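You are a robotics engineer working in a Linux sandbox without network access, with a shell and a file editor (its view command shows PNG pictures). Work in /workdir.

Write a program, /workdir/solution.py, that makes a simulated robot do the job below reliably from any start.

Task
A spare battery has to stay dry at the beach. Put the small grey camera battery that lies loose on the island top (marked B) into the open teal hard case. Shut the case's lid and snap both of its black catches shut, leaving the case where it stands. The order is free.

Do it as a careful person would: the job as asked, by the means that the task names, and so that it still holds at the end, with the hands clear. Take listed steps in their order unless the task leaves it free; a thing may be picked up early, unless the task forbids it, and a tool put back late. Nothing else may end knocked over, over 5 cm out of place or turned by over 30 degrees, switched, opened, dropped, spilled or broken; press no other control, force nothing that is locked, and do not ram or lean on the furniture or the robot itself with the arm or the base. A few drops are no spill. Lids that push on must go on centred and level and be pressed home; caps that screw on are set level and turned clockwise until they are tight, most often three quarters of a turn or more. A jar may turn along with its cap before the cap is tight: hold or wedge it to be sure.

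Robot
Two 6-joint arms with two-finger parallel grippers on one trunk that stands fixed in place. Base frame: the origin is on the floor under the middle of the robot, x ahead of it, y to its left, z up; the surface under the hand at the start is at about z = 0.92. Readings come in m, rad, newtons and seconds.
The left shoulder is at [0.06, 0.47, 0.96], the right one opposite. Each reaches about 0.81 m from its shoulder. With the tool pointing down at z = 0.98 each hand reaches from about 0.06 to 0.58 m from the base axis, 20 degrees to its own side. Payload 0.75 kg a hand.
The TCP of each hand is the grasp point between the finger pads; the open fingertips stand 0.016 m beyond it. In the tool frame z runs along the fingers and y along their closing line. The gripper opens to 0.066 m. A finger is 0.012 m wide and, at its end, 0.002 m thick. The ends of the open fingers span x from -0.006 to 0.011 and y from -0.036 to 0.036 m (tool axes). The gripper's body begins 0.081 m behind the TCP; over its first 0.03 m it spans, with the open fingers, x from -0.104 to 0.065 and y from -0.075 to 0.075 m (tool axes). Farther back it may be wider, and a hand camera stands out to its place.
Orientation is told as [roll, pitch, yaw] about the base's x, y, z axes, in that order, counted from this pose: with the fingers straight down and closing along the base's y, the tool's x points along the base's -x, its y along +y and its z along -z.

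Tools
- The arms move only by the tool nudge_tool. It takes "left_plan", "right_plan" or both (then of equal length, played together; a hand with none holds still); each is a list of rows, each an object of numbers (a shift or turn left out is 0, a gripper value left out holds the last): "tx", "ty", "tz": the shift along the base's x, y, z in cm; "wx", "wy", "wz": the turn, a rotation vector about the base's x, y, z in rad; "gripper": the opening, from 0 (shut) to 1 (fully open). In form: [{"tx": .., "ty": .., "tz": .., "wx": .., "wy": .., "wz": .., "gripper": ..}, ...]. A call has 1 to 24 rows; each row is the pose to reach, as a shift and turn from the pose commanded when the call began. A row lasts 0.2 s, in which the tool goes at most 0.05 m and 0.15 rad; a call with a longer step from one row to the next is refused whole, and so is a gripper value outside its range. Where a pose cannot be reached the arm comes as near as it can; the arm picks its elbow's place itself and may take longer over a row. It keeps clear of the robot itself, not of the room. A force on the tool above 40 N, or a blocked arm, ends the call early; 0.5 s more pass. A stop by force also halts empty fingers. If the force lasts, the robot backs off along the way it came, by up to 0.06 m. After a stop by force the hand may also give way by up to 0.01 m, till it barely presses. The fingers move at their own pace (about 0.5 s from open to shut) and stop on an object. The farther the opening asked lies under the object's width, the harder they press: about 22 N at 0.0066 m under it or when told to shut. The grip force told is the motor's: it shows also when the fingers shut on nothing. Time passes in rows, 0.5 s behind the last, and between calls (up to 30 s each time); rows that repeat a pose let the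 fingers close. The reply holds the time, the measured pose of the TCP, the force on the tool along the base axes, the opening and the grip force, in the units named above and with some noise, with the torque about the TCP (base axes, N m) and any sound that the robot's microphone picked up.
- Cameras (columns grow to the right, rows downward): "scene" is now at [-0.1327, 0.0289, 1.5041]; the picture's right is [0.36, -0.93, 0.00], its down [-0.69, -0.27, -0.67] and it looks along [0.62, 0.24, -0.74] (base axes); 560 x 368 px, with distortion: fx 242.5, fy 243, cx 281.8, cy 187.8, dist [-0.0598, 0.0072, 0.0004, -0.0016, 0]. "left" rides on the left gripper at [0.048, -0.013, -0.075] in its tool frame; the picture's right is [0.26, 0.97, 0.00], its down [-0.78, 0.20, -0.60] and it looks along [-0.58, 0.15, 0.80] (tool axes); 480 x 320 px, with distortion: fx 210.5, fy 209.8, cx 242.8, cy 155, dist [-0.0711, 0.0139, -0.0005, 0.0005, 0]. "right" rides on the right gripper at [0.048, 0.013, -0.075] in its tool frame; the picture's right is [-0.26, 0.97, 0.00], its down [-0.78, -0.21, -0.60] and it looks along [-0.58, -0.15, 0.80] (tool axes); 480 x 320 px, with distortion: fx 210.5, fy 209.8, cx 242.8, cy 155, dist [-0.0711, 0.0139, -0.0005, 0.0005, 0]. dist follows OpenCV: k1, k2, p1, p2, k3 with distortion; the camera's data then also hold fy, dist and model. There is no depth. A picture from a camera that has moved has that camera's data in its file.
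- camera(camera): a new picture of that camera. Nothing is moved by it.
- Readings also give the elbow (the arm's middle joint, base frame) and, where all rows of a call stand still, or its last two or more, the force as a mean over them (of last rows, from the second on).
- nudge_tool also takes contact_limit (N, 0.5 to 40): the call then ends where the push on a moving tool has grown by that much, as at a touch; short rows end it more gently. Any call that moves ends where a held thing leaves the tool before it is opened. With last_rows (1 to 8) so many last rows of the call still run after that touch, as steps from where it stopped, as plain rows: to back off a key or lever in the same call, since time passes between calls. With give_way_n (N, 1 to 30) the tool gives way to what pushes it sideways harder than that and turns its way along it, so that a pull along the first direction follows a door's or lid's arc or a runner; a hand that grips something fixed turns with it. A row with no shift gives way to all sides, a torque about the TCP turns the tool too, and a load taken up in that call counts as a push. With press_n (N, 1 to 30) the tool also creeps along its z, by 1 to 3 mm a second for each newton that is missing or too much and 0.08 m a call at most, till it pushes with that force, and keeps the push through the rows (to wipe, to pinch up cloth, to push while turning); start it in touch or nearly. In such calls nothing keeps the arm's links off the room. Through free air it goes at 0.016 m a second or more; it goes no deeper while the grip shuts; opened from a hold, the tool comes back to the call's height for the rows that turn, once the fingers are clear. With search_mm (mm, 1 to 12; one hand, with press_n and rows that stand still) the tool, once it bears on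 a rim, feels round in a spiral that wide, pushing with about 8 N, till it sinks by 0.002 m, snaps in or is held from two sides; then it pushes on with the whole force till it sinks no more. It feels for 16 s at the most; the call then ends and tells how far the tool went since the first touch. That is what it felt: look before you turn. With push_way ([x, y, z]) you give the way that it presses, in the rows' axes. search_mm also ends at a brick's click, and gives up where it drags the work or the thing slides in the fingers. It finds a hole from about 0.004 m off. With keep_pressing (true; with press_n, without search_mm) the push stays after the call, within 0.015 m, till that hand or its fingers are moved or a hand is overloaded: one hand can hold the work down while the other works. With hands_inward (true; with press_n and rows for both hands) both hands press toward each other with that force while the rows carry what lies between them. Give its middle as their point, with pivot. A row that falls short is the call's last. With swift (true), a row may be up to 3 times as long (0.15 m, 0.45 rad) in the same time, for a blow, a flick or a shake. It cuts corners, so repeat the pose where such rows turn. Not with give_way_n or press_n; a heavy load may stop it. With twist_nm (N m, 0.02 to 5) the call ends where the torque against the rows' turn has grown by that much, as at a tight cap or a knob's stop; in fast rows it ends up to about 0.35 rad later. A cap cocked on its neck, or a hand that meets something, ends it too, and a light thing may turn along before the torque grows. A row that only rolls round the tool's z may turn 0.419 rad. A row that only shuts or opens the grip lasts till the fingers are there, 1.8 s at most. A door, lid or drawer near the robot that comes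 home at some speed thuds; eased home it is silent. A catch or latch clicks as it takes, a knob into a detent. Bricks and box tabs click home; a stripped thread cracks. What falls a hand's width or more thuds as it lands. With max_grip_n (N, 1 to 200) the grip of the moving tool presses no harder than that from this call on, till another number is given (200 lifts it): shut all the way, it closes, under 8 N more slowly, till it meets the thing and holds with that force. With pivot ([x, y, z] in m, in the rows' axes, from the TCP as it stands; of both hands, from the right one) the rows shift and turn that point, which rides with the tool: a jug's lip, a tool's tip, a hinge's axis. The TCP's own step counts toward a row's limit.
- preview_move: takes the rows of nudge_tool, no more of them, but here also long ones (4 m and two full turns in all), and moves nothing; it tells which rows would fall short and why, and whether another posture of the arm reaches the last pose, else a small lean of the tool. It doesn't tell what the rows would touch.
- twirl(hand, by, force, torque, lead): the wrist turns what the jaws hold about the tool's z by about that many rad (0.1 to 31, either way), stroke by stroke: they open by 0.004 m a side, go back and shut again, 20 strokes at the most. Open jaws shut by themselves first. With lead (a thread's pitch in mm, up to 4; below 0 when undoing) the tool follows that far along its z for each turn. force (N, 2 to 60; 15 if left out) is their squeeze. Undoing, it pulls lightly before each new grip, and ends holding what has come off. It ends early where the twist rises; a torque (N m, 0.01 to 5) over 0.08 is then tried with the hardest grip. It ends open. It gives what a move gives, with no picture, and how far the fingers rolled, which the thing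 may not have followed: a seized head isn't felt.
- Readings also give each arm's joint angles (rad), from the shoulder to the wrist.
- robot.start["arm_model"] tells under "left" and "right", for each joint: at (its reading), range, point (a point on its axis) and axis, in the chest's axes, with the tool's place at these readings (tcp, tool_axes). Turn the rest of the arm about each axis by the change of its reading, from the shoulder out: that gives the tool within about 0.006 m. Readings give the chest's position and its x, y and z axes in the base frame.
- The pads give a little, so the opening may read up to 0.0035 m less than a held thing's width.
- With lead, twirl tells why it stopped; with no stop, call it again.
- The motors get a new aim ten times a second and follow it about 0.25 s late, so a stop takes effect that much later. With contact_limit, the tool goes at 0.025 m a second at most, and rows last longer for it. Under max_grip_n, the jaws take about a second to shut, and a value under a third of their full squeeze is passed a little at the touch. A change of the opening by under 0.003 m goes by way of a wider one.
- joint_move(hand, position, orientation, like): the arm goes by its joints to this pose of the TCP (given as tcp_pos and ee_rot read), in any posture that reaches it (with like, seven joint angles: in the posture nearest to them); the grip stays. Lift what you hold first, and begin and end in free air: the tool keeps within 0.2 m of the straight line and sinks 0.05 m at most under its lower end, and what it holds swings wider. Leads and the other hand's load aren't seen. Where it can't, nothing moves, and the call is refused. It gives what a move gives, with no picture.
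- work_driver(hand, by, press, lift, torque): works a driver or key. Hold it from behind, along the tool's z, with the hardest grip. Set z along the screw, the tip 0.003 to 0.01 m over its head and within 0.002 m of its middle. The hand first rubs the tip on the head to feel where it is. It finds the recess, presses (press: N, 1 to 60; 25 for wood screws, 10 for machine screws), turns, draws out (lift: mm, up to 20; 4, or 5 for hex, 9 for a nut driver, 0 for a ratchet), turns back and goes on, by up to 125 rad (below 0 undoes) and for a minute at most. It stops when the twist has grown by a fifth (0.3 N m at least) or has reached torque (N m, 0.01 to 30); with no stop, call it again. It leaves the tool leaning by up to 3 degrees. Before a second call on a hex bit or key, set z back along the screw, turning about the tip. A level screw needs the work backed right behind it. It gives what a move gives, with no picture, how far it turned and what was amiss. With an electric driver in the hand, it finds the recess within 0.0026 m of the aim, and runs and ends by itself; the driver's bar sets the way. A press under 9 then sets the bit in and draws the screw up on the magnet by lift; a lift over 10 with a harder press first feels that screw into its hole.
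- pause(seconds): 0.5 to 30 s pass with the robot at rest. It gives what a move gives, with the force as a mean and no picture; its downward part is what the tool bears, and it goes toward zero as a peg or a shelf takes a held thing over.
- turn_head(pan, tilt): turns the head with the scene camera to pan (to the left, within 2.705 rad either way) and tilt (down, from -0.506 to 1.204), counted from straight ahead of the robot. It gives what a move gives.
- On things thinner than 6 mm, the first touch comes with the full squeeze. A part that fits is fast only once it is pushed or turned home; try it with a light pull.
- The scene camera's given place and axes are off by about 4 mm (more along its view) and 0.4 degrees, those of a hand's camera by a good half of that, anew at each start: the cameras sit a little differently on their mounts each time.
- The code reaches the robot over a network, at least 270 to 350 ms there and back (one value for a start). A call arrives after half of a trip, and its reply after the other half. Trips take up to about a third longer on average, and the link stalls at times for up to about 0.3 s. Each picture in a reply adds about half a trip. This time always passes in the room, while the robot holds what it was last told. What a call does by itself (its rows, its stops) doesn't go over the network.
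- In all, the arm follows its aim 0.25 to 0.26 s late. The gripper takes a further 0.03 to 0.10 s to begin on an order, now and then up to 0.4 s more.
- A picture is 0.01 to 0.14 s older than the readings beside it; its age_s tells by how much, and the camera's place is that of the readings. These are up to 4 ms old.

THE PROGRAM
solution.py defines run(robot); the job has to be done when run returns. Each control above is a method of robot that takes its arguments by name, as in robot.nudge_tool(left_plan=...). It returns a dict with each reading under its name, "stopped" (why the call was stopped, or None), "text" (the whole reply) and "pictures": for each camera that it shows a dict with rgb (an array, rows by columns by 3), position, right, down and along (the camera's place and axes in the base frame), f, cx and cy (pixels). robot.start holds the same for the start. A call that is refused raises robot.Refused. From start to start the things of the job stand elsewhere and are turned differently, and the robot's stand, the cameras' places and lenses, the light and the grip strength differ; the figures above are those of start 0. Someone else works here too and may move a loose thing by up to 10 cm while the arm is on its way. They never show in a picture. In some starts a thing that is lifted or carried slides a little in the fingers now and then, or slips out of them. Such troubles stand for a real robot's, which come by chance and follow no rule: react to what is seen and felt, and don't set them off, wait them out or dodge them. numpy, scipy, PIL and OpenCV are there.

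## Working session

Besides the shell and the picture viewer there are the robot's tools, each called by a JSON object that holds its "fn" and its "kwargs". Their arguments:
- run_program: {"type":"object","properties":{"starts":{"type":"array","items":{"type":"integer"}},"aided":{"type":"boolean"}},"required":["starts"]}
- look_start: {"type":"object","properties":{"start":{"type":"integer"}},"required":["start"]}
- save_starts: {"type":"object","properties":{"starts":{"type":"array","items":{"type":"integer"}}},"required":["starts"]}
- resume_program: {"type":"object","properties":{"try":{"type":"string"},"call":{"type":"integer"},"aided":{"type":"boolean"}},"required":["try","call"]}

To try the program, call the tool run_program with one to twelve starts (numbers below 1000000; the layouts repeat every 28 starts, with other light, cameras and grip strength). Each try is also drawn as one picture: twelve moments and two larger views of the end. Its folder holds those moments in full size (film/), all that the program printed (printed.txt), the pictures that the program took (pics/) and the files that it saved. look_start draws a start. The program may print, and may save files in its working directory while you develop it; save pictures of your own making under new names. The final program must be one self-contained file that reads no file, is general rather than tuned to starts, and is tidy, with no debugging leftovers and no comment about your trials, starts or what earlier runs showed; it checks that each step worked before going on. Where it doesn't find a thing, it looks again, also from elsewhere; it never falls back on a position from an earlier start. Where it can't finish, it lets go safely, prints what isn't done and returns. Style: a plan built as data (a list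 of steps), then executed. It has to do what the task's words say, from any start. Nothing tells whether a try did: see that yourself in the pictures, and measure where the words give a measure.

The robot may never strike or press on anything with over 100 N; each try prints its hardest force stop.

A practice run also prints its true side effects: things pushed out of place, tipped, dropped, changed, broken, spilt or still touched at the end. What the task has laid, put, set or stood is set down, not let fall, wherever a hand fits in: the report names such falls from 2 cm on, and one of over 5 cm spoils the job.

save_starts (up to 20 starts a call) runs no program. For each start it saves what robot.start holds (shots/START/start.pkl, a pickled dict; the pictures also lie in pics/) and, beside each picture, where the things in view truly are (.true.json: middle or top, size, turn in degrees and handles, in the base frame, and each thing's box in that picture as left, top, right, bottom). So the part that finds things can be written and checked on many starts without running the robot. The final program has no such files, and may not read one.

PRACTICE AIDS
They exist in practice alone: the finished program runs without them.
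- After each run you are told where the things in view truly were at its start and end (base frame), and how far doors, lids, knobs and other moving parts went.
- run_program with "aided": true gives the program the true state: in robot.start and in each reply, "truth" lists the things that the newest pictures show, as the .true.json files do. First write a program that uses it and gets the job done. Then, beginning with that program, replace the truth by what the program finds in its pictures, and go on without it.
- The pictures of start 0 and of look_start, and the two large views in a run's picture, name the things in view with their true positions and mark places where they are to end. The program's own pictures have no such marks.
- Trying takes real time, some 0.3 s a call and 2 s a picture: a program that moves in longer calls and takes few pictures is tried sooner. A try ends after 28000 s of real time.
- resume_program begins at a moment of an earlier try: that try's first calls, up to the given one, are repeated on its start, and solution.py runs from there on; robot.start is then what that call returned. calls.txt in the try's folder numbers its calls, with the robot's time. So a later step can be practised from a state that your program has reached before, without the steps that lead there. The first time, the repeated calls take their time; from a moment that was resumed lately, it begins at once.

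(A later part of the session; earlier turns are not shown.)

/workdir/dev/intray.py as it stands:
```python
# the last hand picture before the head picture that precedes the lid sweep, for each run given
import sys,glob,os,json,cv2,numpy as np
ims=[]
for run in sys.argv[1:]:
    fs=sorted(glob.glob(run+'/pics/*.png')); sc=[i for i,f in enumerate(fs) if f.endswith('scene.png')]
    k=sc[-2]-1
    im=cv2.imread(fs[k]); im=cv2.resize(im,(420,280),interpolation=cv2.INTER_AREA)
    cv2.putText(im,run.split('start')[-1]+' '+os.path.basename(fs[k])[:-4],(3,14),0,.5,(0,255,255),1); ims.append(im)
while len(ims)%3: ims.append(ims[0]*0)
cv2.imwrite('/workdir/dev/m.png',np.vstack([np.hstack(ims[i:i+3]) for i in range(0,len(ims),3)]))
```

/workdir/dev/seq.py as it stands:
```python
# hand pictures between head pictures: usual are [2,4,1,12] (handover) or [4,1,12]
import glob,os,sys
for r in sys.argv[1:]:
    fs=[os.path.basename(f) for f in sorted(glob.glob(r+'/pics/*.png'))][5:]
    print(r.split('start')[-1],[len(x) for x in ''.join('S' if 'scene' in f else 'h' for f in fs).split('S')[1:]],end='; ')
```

View /workdir/dev/m051.png

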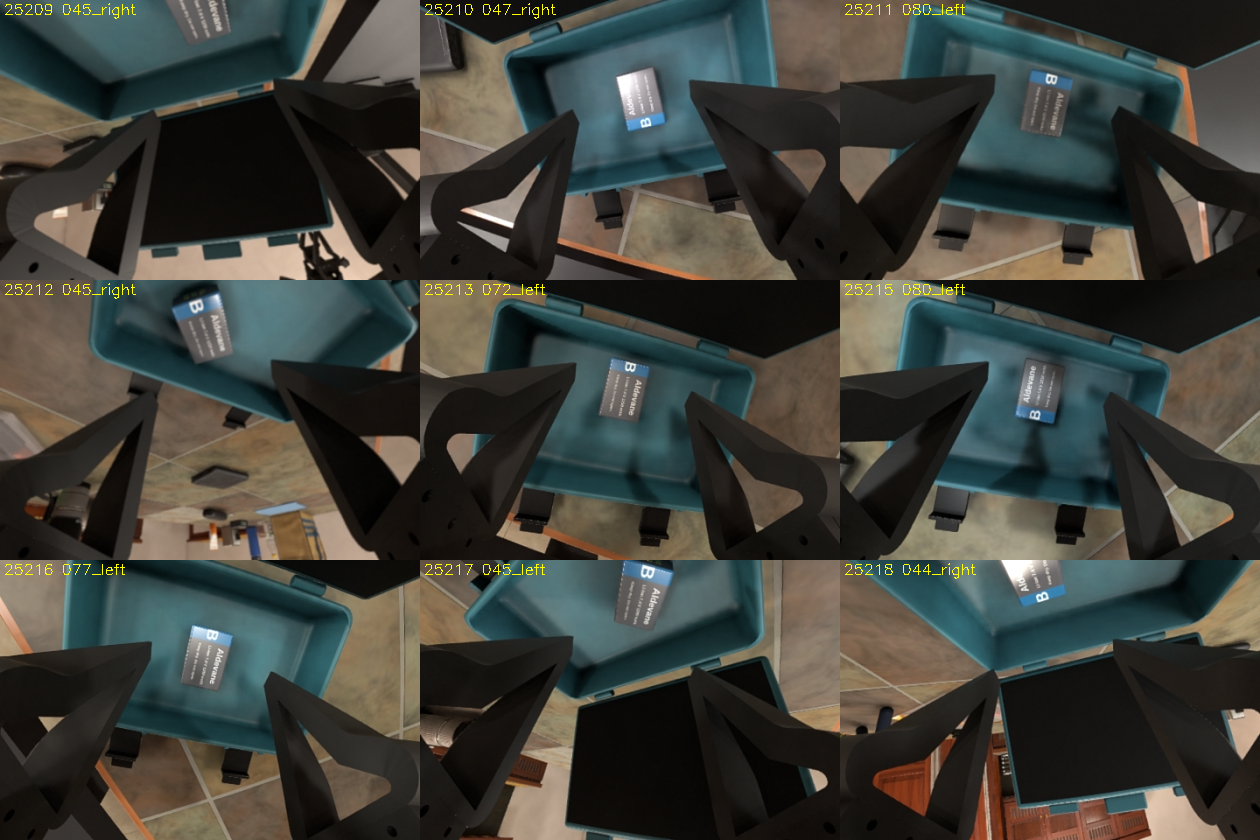

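{"fn": "run_program", "kwargs": {"starts": [25219,25220,25221,25222,25223,25224,25225,25226,25227]}}

```text
start 25219: the program ran to its end; ended at 255 s after 147 calls; force stops 0; side effects: none; picture: runs/052_start25219/film.png
truly, at the start (base frame, m): camera battery middle [0.675, -0.279, 0.929], turned 41.0 degrees; hard case middle [0.47, 0.061, 0.945], turned -66.0 degrees; hard case lid middle [0.555, 0.098, 1.037], turned to 100.4 degrees (shut 0.0, open 120.0); left case catch middle [0.368, 0.076, 0.948], turned to 80.0 degrees (shut 0.0, open 80.0); right case catch middle [0.412, -0.025, 0.948], turned to 80.0 degrees (shut 0.0, open 80.0)
truly, at the end (base frame, m): hard case middle [0.471, 0.06, 0.945], turned -67.0 degrees; hard case lid middle [0.474, 0.061, 0.977], turned to -0.0 degrees (shut 0.0, open 120.0); left case catch middle [0.385, 0.082, 0.969], turned to 0.0 degrees (shut 0.0, open 80.0); right case catch middle [0.428, -0.019, 0.969], turned to 0.0 degrees (shut 0.0, open 80.0)
truly, parts that move: hard case lid turns from 0 (shut) to 120 (open) degrees: 100.4 at the start, -0 to 100.4 on the way, -0 at the end; left case catch turns from 0 (shut) to 80 (open) degrees: 80 at the start, 0 to 80 on the way, 0 at the end; right case catch turns from 0 (shut) to 80 (open) degrees: 80 at the start, 0 to 80 on the way, 0 at the end; tripod leg turns from -60 (shut) to 60 (open) degrees: -0 at the start, -0 to -0 on the way, -0 at the end; tripod leg turns from -60 (shut) to 60 (open) degrees: -0 at the start, -0 to -0 on the way, -0 at the end; tripod leg turns from -60 (shut) to 60 (open) degrees: -0 at the start, -0 to -0 on the way, -0 at the end; tripod leg turns from -60 (shut) to 60 (open) degrees: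 -0 at the start, -0 to -0 on the way, -0 at the end; tripod leg turns from -60 (shut) to 60 (open) degrees: 0 at the start, 0 to 0 on the way, 0 at the end
The job is done.

start 25220: the program ran to its end; ended at 291 s after 156 calls; force stops 0; side effects: none; picture: runs/052_start25220/film.png
truly, at the start (base frame, m): camera battery middle [0.49, -0.143, 0.929], turned -149.0 degrees; hard case middle [0.525, 0.198, 0.945], turned 145.0 degrees; hard case lid middle [0.471, 0.122, 1.037], turned to 100.4 degrees (shut 0.0, open 120.0); left case catch middle [0.62, 0.238, 0.948], turned to 80.0 degrees (shut 0.0, open 80.0); right case catch middle [0.531, 0.302, 0.948], turned to 80.0 degrees (shut 0.0, open 80.0)
truly, at the end (base frame, m): hard case middle [0.528, 0.198, 0.945], turned 145.0 degrees; hard case lid middle [0.526, 0.195, 0.977], turned to -0.0 degrees (shut 0.0, open 120.0); left case catch middle [0.614, 0.223, 0.969], turned to 0.0 degrees (shut 0.0, open 80.0); right case catch middle [0.524, 0.287, 0.969], turned to 0.0 degrees (shut 0.0, open 80.0); wallet middle [0.616, 0.44, 0.929], turned -76.0 degrees
truly, parts that move: hard case lid turns from 0 (shut) to 120 (open) degrees: 100.4 at the start, -0 to 100.4 on the way, -0 at the end; left case catch turns from 0 (shut) to 80 (open) degrees: 80 at the start, 0 to 80 on the way, 0 at the end; right case catch turns from 0 (shut) to 80 (open) degrees: 80 at the start, 0 to 80 on the way, 0 at the end; tripod leg turns from -60 (shut) to 60 (open) degrees: -0 at the start, -0 to -0 on the way, -0 at the end; tripod leg turns from -60 (shut) to 60 (open) degrees: -0 at the start, -0 to -0 on the way, -0 at the end; tripod leg turns from -60 (shut) to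 60 (open) degrees: 0 at the start, 0 to 0 on the way, 0 at the end; tripod leg turns from -60 (shut) to 60 (open) degrees: -0 at the start, -0 to -0 on the way, -0 at the end; tripod leg turns from -60 (shut) to 60 (open) degrees: -0 at the start, -0 to -0 on the way, -0 at the end
The job is done.

start 25221: the program ran to its end; ended at 274 s after 149 calls; force stops 0; side effects: none; picture: runs/052_start25221/film.png
truly, at the start (base frame, m): camera battery middle [0.574, -0.025, 0.929], turned -160.0 degrees; hard case middle [0.404, 0.147, 0.945], turned -109.0 degrees; hard case lid middle [0.492, 0.117, 1.037], turned to 100.4 degrees (shut 0.0, open 120.0); left case catch middle [0.339, 0.227, 0.948], turned to 80.0 degrees (shut 0.0, open 80.0); right case catch middle [0.303, 0.123, 0.948], turned to 80.0 degrees (shut 0.0, open 80.0)
truly, at the end (base frame, m): hard case middle [0.406, 0.144, 0.945], turned -109.0 degrees; hard case lid middle [0.409, 0.143, 0.977], turned to -0.0 degrees (shut 0.0, open 120.0); left case catch middle [0.357, 0.219, 0.969], turned to 0.0 degrees (shut 0.0, open 80.0); right case catch middle [0.321, 0.115, 0.969], turned to 0.1 degrees (shut 0.0, open 80.0)
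truly, parts that move: hard case lid turns from 0 (shut) to 120 (open) degrees: 100.4 at the start, -0 to 100.5 on the way, -0 at the end; left case catch turns from 0 (shut) to 80 (open) degrees: 80 at the start, 0 to 80 on the way, 0 at the end; right case catch turns from 0 (shut) to 80 (open) degrees: 80 at the start, 0.1 to 80 on the way, 0.1 at the end; tripod leg turns from -60 (shut) to 60 (open) degrees: 0 at the start, 0 to 0 on the way, 0 at the end; tripod leg turns from -60 (shut) to 60 (open) degrees: -0 at the start, -0 to -0 on the way, -0 at the end; tripod leg turns from -60 (shut) to 60 (open) degrees: -0 at the start, -0 to -0 on the way, -0 at the end; tripod leg turns from -60 (shut) to 60 (open) degrees: -0 at the start, -0 to -0 on the way, -0 at the end; tripod leg turns from -60 (shut) to 60 (open) degrees: -0 at the start, -0 to -0 on the way, -0 at the end
The job is done.

start 25222: the program ran to its end; ended at 271 s after 153 calls; force stops 0; side effects: none; picture: runs/052_start25222/film.png
truly, at the start (base frame, m): camera battery middle [0.448, -0.04, 0.929], turned -120.0 degrees; hard case middle [0.457, 0.146, 0.945], turned -144.0 degrees; hard case lid middle [0.511, 0.071, 1.037], turned to 100.4 degrees (shut 0.0, open 120.0); left case catch middle [0.451, 0.249, 0.948], turned to 80.0 degrees (shut 0.0, open 80.0); right case catch middle [0.361, 0.185, 0.948], turned to 80.0 degrees (shut 0.0, open 80.0)
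truly, at the end (base frame, m): hard case middle [0.459, 0.144, 0.945], turned -145.0 degrees; hard case lid middle [0.461, 0.141, 0.977], turned to -0.0 degrees (shut 0.0, open 120.0); left case catch middle [0.463, 0.233, 0.969], turned to 0.0 degrees (shut 0.0, open 80.0); right case catch middle [0.374, 0.169, 0.969], turned to 0.0 degrees (shut 0.0, open 80.0)
truly, parts that move: hard case lid turns from 0 (shut) to 120 (open) degrees: 100.4 at the start, -0 to 100.4 on the way, -0 at the end; left case catch turns from 0 (shut) to 80 (open) degrees: 80 at the start, 0 to 80 on the way, 0 at the end; right case catch turns from 0 (shut) to 80 (open) degrees: 80 at the start, 0 to 80 on the way, 0 at the end; tripod leg turns from -60 (shut) to 60 (open) degrees: -0 at the start, -0 to -0 on the way, -0 at the end; tripod leg turns from -60 (shut) to 60 (open) degrees: -0 at the start, -0 to -0 on the way, -0 at the end; tripod leg turns from -60 (shut) to 60 (open) degrees: 0 at the start, 0 to 0 on the way, 0 at the end; tripod leg turns from -60 (shut) to 60 (open) degrees: -0 at the start, -0 to -0 on the way, -0 at the end; island top drawer slides from 0 (shut) to 380 (open) mm: 0 at the start, 0 to 0 on the way, 0 at the end
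The job is done.

start 25223: the program ran to its end; ended at 283 s after 157 calls; force stops 0; side effects: none; picture: runs/052_start25223/film.png
truly, at the start (base frame, m): camera battery middle [0.432, -0.141, 0.929], turned 28.0 degrees; hard case middle [0.446, 0.055, 0.945], turned -118.0 degrees; hard case lid middle [0.528, 0.012, 1.037], turned to 100.4 degrees (shut 0.0, open 120.0); left case catch middle [0.393, 0.145, 0.948], turned to 80.0 degrees (shut 0.0, open 80.0); right case catch middle [0.342, 0.047, 0.948], turned to 80.0 degrees (shut 0.0, open 80.0); tripod leg middle [0.64, -0.457, 0.95], turned to -0.0 degrees (shut -60.0, open 60.0); tripod leg middle [0.672, -0.442, 0.996], turned to -0.0 degrees (shut -60.0, open 60.0); tripod leg middle [0.705, -0.426, 1.042], turned to -0.0 degrees (shut -60.0, open 60.0); tripod head middle [0.722, -0.434, 1.132], turned to 12.0 degrees (shut -45.0, open 45.0); wallet middle [0.639, 0.34, 0.929], turned -76.0 degrees; flexible tripod middle [0.73, -0.422, 1.096], turned -90.0 degrees
truly, at the end (base frame, m): hard case middle [0.446, 0.053, 0.945], turned -117.0 degrees; hard case lid middle [0.449, 0.051, 0.977], turned to -0.0 degrees (shut 0.0, open 120.0); left case catch middle [0.409, 0.134, 0.969], turned to 0.0 degrees (shut 0.0, open 80.0); right case catch middle [0.358, 0.036, 0.969], turned to 0.0 degrees (shut 0.0, open 80.0); tripod leg middle [0.64, -0.457, 0.95], turned to -0.0 degrees (shut -60.0, open 60.0); tripod leg middle [0.672, -0.442, 0.996], turned to -0.0 degrees (shut -60.0, open 60.0)
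truly, parts that move: hard case lid turns from 0 (shut) to 120 (open) degrees: 100.4 at the start, -0 to 100.4 on the way, -0 at the end; left case catch turns from 0 (shut) to 80 (open) degrees: 80 at the start, 0 to 80 on the way, 0 at the end; right case catch turns from 0 (shut) to 80 (open) degrees: 80 at the start, 0 to 80 on the way, 0 at the end; tripod leg turns from -60 (shut) to 60 (open) degrees: -0 at the start, -0 to -0 on the way, -0 at the end; tripod leg turns from -60 (shut) to 60 (open) degrees: -0 at the start, -0 to -0 on the way, -0 at the end; tripod leg turns from -60 (shut) to 60 (open) degrees: -0 at the start, -0 to -0 on the way, -0 at the end; tripod head turns from -45 (shut) to 45 (open) degrees: 12 at the start, 12 to 12 on the way, 12 at the end; tripod leg turns from -60 (shut) to 60 (open) degrees: 0 at the start, 0 to 0 on the way, 0 at the end
The job is done.

start 25224: the program ran to its end; ended at 278 s after 152 calls; force stops 0; side effects: none; picture: runs/052_start25224/film.png
truly, at the start (base frame, m): camera battery middle [0.473, -0.216, 0.929], turned 114.0 degrees; hard case middle [0.417, 0.108, 0.945], turned 17.0 degrees; hard case lid middle [0.39, 0.197, 1.037], turned to 100.4 degrees (shut 0.0, open 120.0); left case catch middle [0.391, 0.008, 0.948], turned to 80.0 degrees (shut 0.0, open 80.0); right case catch middle [0.496, 0.04, 0.948], turned to 80.0 degrees (shut 0.0, open 80.0); wallet middle [0.608, 0.29, 0.929], turned -76.0 degrees; tripod leg middle [0.69, -0.507, 0.95], turned to -0.0 degrees (shut -60.0, open 60.0)
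truly, at the end (base frame, m): hard case middle [0.418, 0.106, 0.945], turned 17.0 degrees; hard case lid middle [0.417, 0.11, 0.977], turned to -0.0 degrees (shut 0.0, open 120.0); left case catch middle [0.387, 0.023, 0.969], turned to 0.0 degrees (shut 0.0, open 80.0); right case catch middle [0.492, 0.055, 0.969], turned to 0.0 degrees (shut 0.0, open 80.0)
truly, parts that move: hard case lid turns from 0 (shut) to 120 (open) degrees: 100.4 at the start, -0 to 100.4 on the way, -0 at the end; left case catch turns from 0 (shut) to 80 (open) degrees: 80 at the start, 0 to 80 on the way, 0 at the end; right case catch turns from 0 (shut) to 80 (open) degrees: 80 at the start, 0 to 80 on the way, 0 at the end; tripod leg turns from -60 (shut) to 60 (open) degrees: -0 at the start, -0 to -0 on the way, -0 at the end; tripod leg turns from -60 (shut) to 60 (open) degrees: 0 at the start, 0 to 0 on the way, 0 at the end; tripod leg turns from -60 (shut) to 60 (open) degrees: -0 at the start, -0 to -0 on the way, -0 at the end; tripod leg turns from -60 (shut) to 60 (open) degrees: -0 at the start, -0 to -0 on the way, -0 at the end; tripod leg turns from -60 (shut) to 60 (open) degrees: -0 at the start, -0 to -0 on the way, -0 at the end
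The job is done.

start 25225: the program ran to its end; ended at 217 s after 124 calls; force stops 0; side effects: none; picture: runs/052_start25225/film.png
truly, at the start (base frame, m): camera battery middle [0.449, -0.08, 0.929], turned -136.0 degrees; hard case middle [0.573, 0.157, 0.945], turned -108.0 degrees; hard case lid middle [0.662, 0.128, 1.037], turned to 100.4 degrees (shut 0.0, open 120.0); left case catch middle [0.506, 0.235, 0.948], turned to 80.0 degrees (shut 0.0, open 80.0); right case catch middle [0.473, 0.131, 0.948], turned to 80.0 degrees (shut 0.0, open 80.0); tripod leg middle [0.64, -0.357, 0.95], turned to -0.0 degrees (shut -60.0, open 60.0); tripod leg middle [0.672, -0.342, 0.996], turned to -0.0 degrees (shut -60.0, open 60.0); tripod head middle [0.722, -0.334, 1.132], turned to 12.0 degrees (shut -45.0, open 45.0); tripod leg middle [0.705, -0.326, 1.042], turned to -0.0 degrees (shut -60.0, open 60.0)
truly, at the end (base frame, m): hard case middle [0.575, 0.156, 0.945], turned -108.0 degrees; hard case lid middle [0.579, 0.155, 0.977], turned to -0.0 degrees (shut 0.0, open 120.0); left case catch middle [0.526, 0.23, 0.969], turned to 0.0 degrees (shut 0.0, open 80.0); right case catch middle [0.492, 0.125, 0.969], turned to 0.1 degrees (shut 0.0, open 80.0); wallet middle [0.6, 0.533, 0.929], turned -76.0 degrees
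truly, parts that move: hard case lid turns from 0 (shut) to 120 (open) degrees: 100.4 at the start, -0 to 100.4 on the way, -0 at the end; left case catch turns from 0 (shut) to 80 (open) degrees: 80 at the start, 0 to 80 on the way, 0 at the end; right case catch turns from 0 (shut) to 80 (open) degrees: 80 at the start, 0.1 to 80 on the way, 0.1 at the end; tripod leg turns from -60 (shut) to 60 (open) degrees: -0 at the start, -0 to -0 on the way, -0 at the end; tripod leg turns from -60 (shut) to 60 (open) degrees: -0 at the start, -0 to -0 on the way, -0 at the end; tripod head turns from -45 (shut) to 45 (open) degrees: 12 at the start, 12 to 12 on the way, 12 at the end; tripod leg turns from -60 (shut) to 60 (open) degrees: -0 at the start, -0 to -0 on the way, -0 at the end; island top drawer slides from 0 (shut) to 380 (open) mm: 0 at the start, 0 to 0 on the way, 0 at the end
The job is done.

start 25226: the program ran to its end; ended at 280 s after 154 calls; force stops 0; side effects: none; picture: runs/052_start25226/film.png
truly, at the start (base frame, m): camera battery middle [0.504, -0.092, 0.929], turned -77.0 degrees; hard case middle [0.406, 0.101, 0.945], turned 101.0 degrees; hard case lid middle [0.315, 0.084, 1.037], turned to 100.4 degrees (shut 0.0, open 120.0); left case catch middle [0.502, 0.063, 0.948], turned to 80.0 degrees (shut 0.0, open 80.0); right case catch middle [0.482, 0.171, 0.948], turned to 80.0 degrees (shut 0.0, open 80.0); tripod leg middle [0.64, -0.457, 0.95], turned to -0.0 degrees (shut -60.0, open 60.0); tripod leg middle [0.672, -0.442, 0.996], turned to -0.0 degrees (shut -60.0, open 60.0); tripod leg middle [0.705, -0.426, 1.042], turned to -0.0 degrees (shut -60.0, open 60.0); tripod head middle [0.722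, -0.434, 1.132], turned to 12.0 degrees (shut -45.0, open 45.0); wallet middle [0.6, 0.269, 0.929], turned -76.0 degrees; flexible tripod middle [0.73, -0.422, 1.096], turned -90.0 degrees
truly, at the end (base frame, m): hard case middle [0.409, 0.1, 0.945], turned 100.0 degrees; hard case lid middle [0.405, 0.099, 0.977], turned to -0.0 degrees (shut 0.0, open 120.0); left case catch middle [0.487, 0.058, 0.969], turned to 0.1 degrees (shut 0.0, open 80.0); right case catch middle [0.468, 0.166, 0.969], turned to 0.0 degrees (shut 0.0, open 80.0); tripod leg middle [0.64, -0.457, 0.95], turned to -0.0 degrees (shut -60.0, open 60.0); tripod leg middle [0.672, -0.442, 0.996], turned to -0.0 degrees (shut -60.0, open 60.0)
truly, parts that move: hard case lid turns from 0 (shut) to 120 (open) degrees: 100.4 at the start, -0 to 100.4 on the way, -0 at the end; left case catch turns from 0 (shut) to 80 (open) degrees: 80 at the start, 0.1 to 80 on the way, 0.1 at the end; right case catch turns from 0 (shut) to 80 (open) degrees: 80 at the start, 0 to 80 on the way, 0 at the end; tripod leg turns from -60 (shut) to 60 (open) degrees: -0 at the start, -0 to -0 on the way, -0 at the end; tripod leg turns from -60 (shut) to 60 (open) degrees: -0 at the start, -0 to -0 on the way, -0 at the end; tripod leg turns from -60 (shut) to 60 (open) degrees: -0 at the start, -0 to -0 on the way, -0 at the end; tripod head turns from -45 (shut) to 45 (open) degrees: 12 at the start, 12 to 12 on the way, 12 at the end; tripod leg turns from -60 (shut) to 60 (open) degrees: 0 at the start, 0 to 0 on the way, 0 at the end
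The job is done.

start 25227: the program ran to its end; ended at 214 s after 124 calls; force stops 0; side effects: none; picture: runs/052_start25227/film.png
truly, at the start (base frame, m): camera battery middle [0.53, -0.23, 0.929], turned 125.0 degrees; hard case middle [0.476, -0.036, 0.945], turned -14.0 degrees; hard case lid middle [0.498, 0.054, 1.037], turned to 100.4 degrees (shut 0.0, open 120.0); left case catch middle [0.402, -0.108, 0.948], turned to 80.0 degrees (shut 0.0, open 80.0); right case catch middle [0.509, -0.134, 0.948], turned to 80.0 degrees (shut 0.0, open 80.0); wallet middle [0.6, 0.368, 0.929], turned -76.0 degrees; tripod leg middle [0.64, -0.357, 0.95], turned to -0.0 degrees (shut -60.0, open 60.0); tripod leg middle [0.672, -0.342, 0.996], turned to -0.0 degrees (shut -60.0, open 60.0); tripod head middle [0.722, -0.334, 1.132], turned to 12.0 degrees (shut -45.0, open 45.0); tripod leg middle [0.705, -0.326, 1.042], turned to -0.0 degrees (shut -60.0, open 60.0)
truly, at the end (base frame, m): hard case middle [0.478, -0.036, 0.945], turned -13.0 degrees; hard case lid middle [0.479, -0.032, 0.977], turned to -0.0 degrees (shut 0.0, open 120.0); left case catch middle [0.408, -0.092, 0.969], turned to 0.0 degrees (shut 0.0, open 80.0); right case catch middle [0.515, -0.117, 0.969], turned to 0.0 degrees (shut 0.0, open 80.0); wallet middle [0.6, 0.368, 0.929], turned -76.0 degrees
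truly, parts that move: hard case lid turns from 0 (shut) to 120 (open) degrees: 100.4 at the start, -0 to 100.4 on the way, -0 at the end; left case catch turns from 0 (shut) to 80 (open) degrees: 80 at the start, 0 to 80 on the way, 0 at the end; right case catch turns from 0 (shut) to 80 (open) degrees: 80 at the start, 0 to 80 on the way, 0 at the end; tripod leg turns from -60 (shut) to 60 (open) degrees: -0 at the start, -0 to -0 on the way, -0 at the end; tripod leg turns from -60 (shut) to 60 (open) degrees: -0 at the start, -0 to -0 on the way, -0 at the end; tripod head turns from -45 (shut) to 45 (open) degrees: 12 at the start, 12 to 12 on the way, 12 at the end; tripod leg turns from -60 (shut) to 60 (open) degrees: -0 at the start, -0 to -0 on the way, -0 at the end; tripod leg turns from -60 (shut) to 60 (open) degrees: -0 at the start, -0 to -0 on the way, -0 at the end
The job is done.
```

```bash
cd /workdir; cmp solution.py dev/final_048.py && cmp solution.py runs/052_start25227/solution.py && echo "solution.py is the file that ran"; python3 dev/seq.py runs/052_start* | fold -w 200; grep -h Trying runs/05[012]_start*/printed.txt; python3 dev/intray.py runs/052_start* && cp dev/m.png dev/m052.png; ls -d runs/*start14 shots/14 2>&1
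```

```text
solution.py is the file that ran
25219 [2, 4, 1, 12]; 25220 [2, 4, 1, 12]; 25221 [2, 4, 1, 12]; 25222 [2, 4, 1, 12]; 25223 [2, 4, 1, 12]; 25224 [2, 4, 1, 12]; 25225 [4, 1, 12]; 25226 [2, 4, 1, 12]; 25227 [4, 1, 12]; Trying to put the battery into the case: the battery lies too far from where it was expected.
ls: cannot access 'runs/*start14': No such file or directory
ls: cannot access 'shots/14': No such file or directory
```

View /workdir/dev/m052.png

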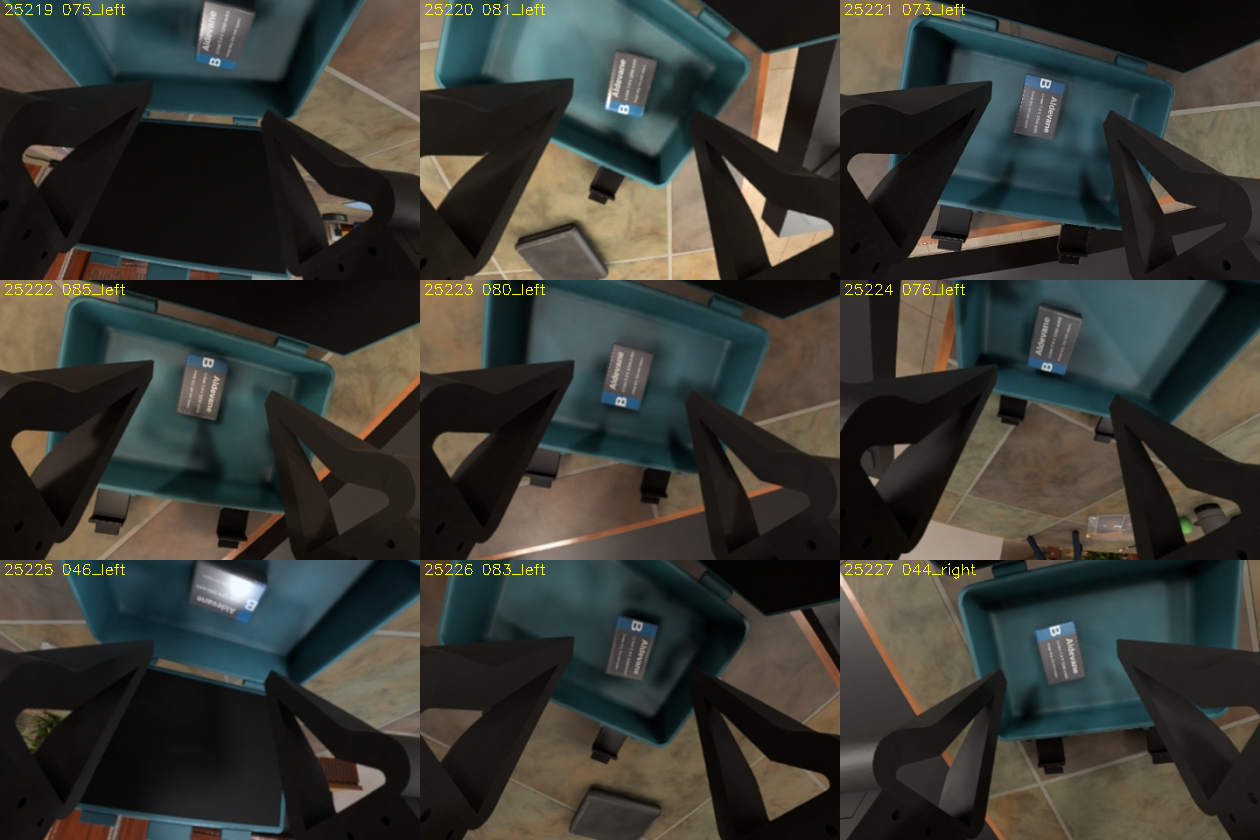

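{"fn": "run_program", "kwargs": {"starts": [25214]}}

```text
start 25214: the simulator could not run this start; take another
```

```bash
cd /workdir && for d in runs/0*_start*; do if [ -f $d/solution.py ] && ! grep -q "dev only\|truth" $d/solution.py && grep -q "def snap_catch" $d/solution.py; then echo $d; fi; done > /tmp/clean.txt; wc -l < /tmp/clean.txt; for d in $(cat /tmp/clean.txt); do grep -H "stopped in row\|Not done" $d/printed.txt | cut -c1-170; done; cmp solution.py runs/052_start25227/solution.py && echo "final file unchanged"
```

```text
134
runs/023_start2800/printed.txt:Not done: raise the other catch; snap the other catch shut
runs/028_start11216/printed.txt:Not done: find the case; put the battery into the case
runs/036_start14006/printed.txt:Trying to put the battery into the case: stopped in row 9 (left hand): the force on the tool passed its limit at 40 N (the readings are fr
runs/043_start19600/printed.txt:Trying to put the battery into the case: stopped in row 1 (left hand): the force on the tool passed its limit at 40 N (the readings are fr
final file unchanged
```

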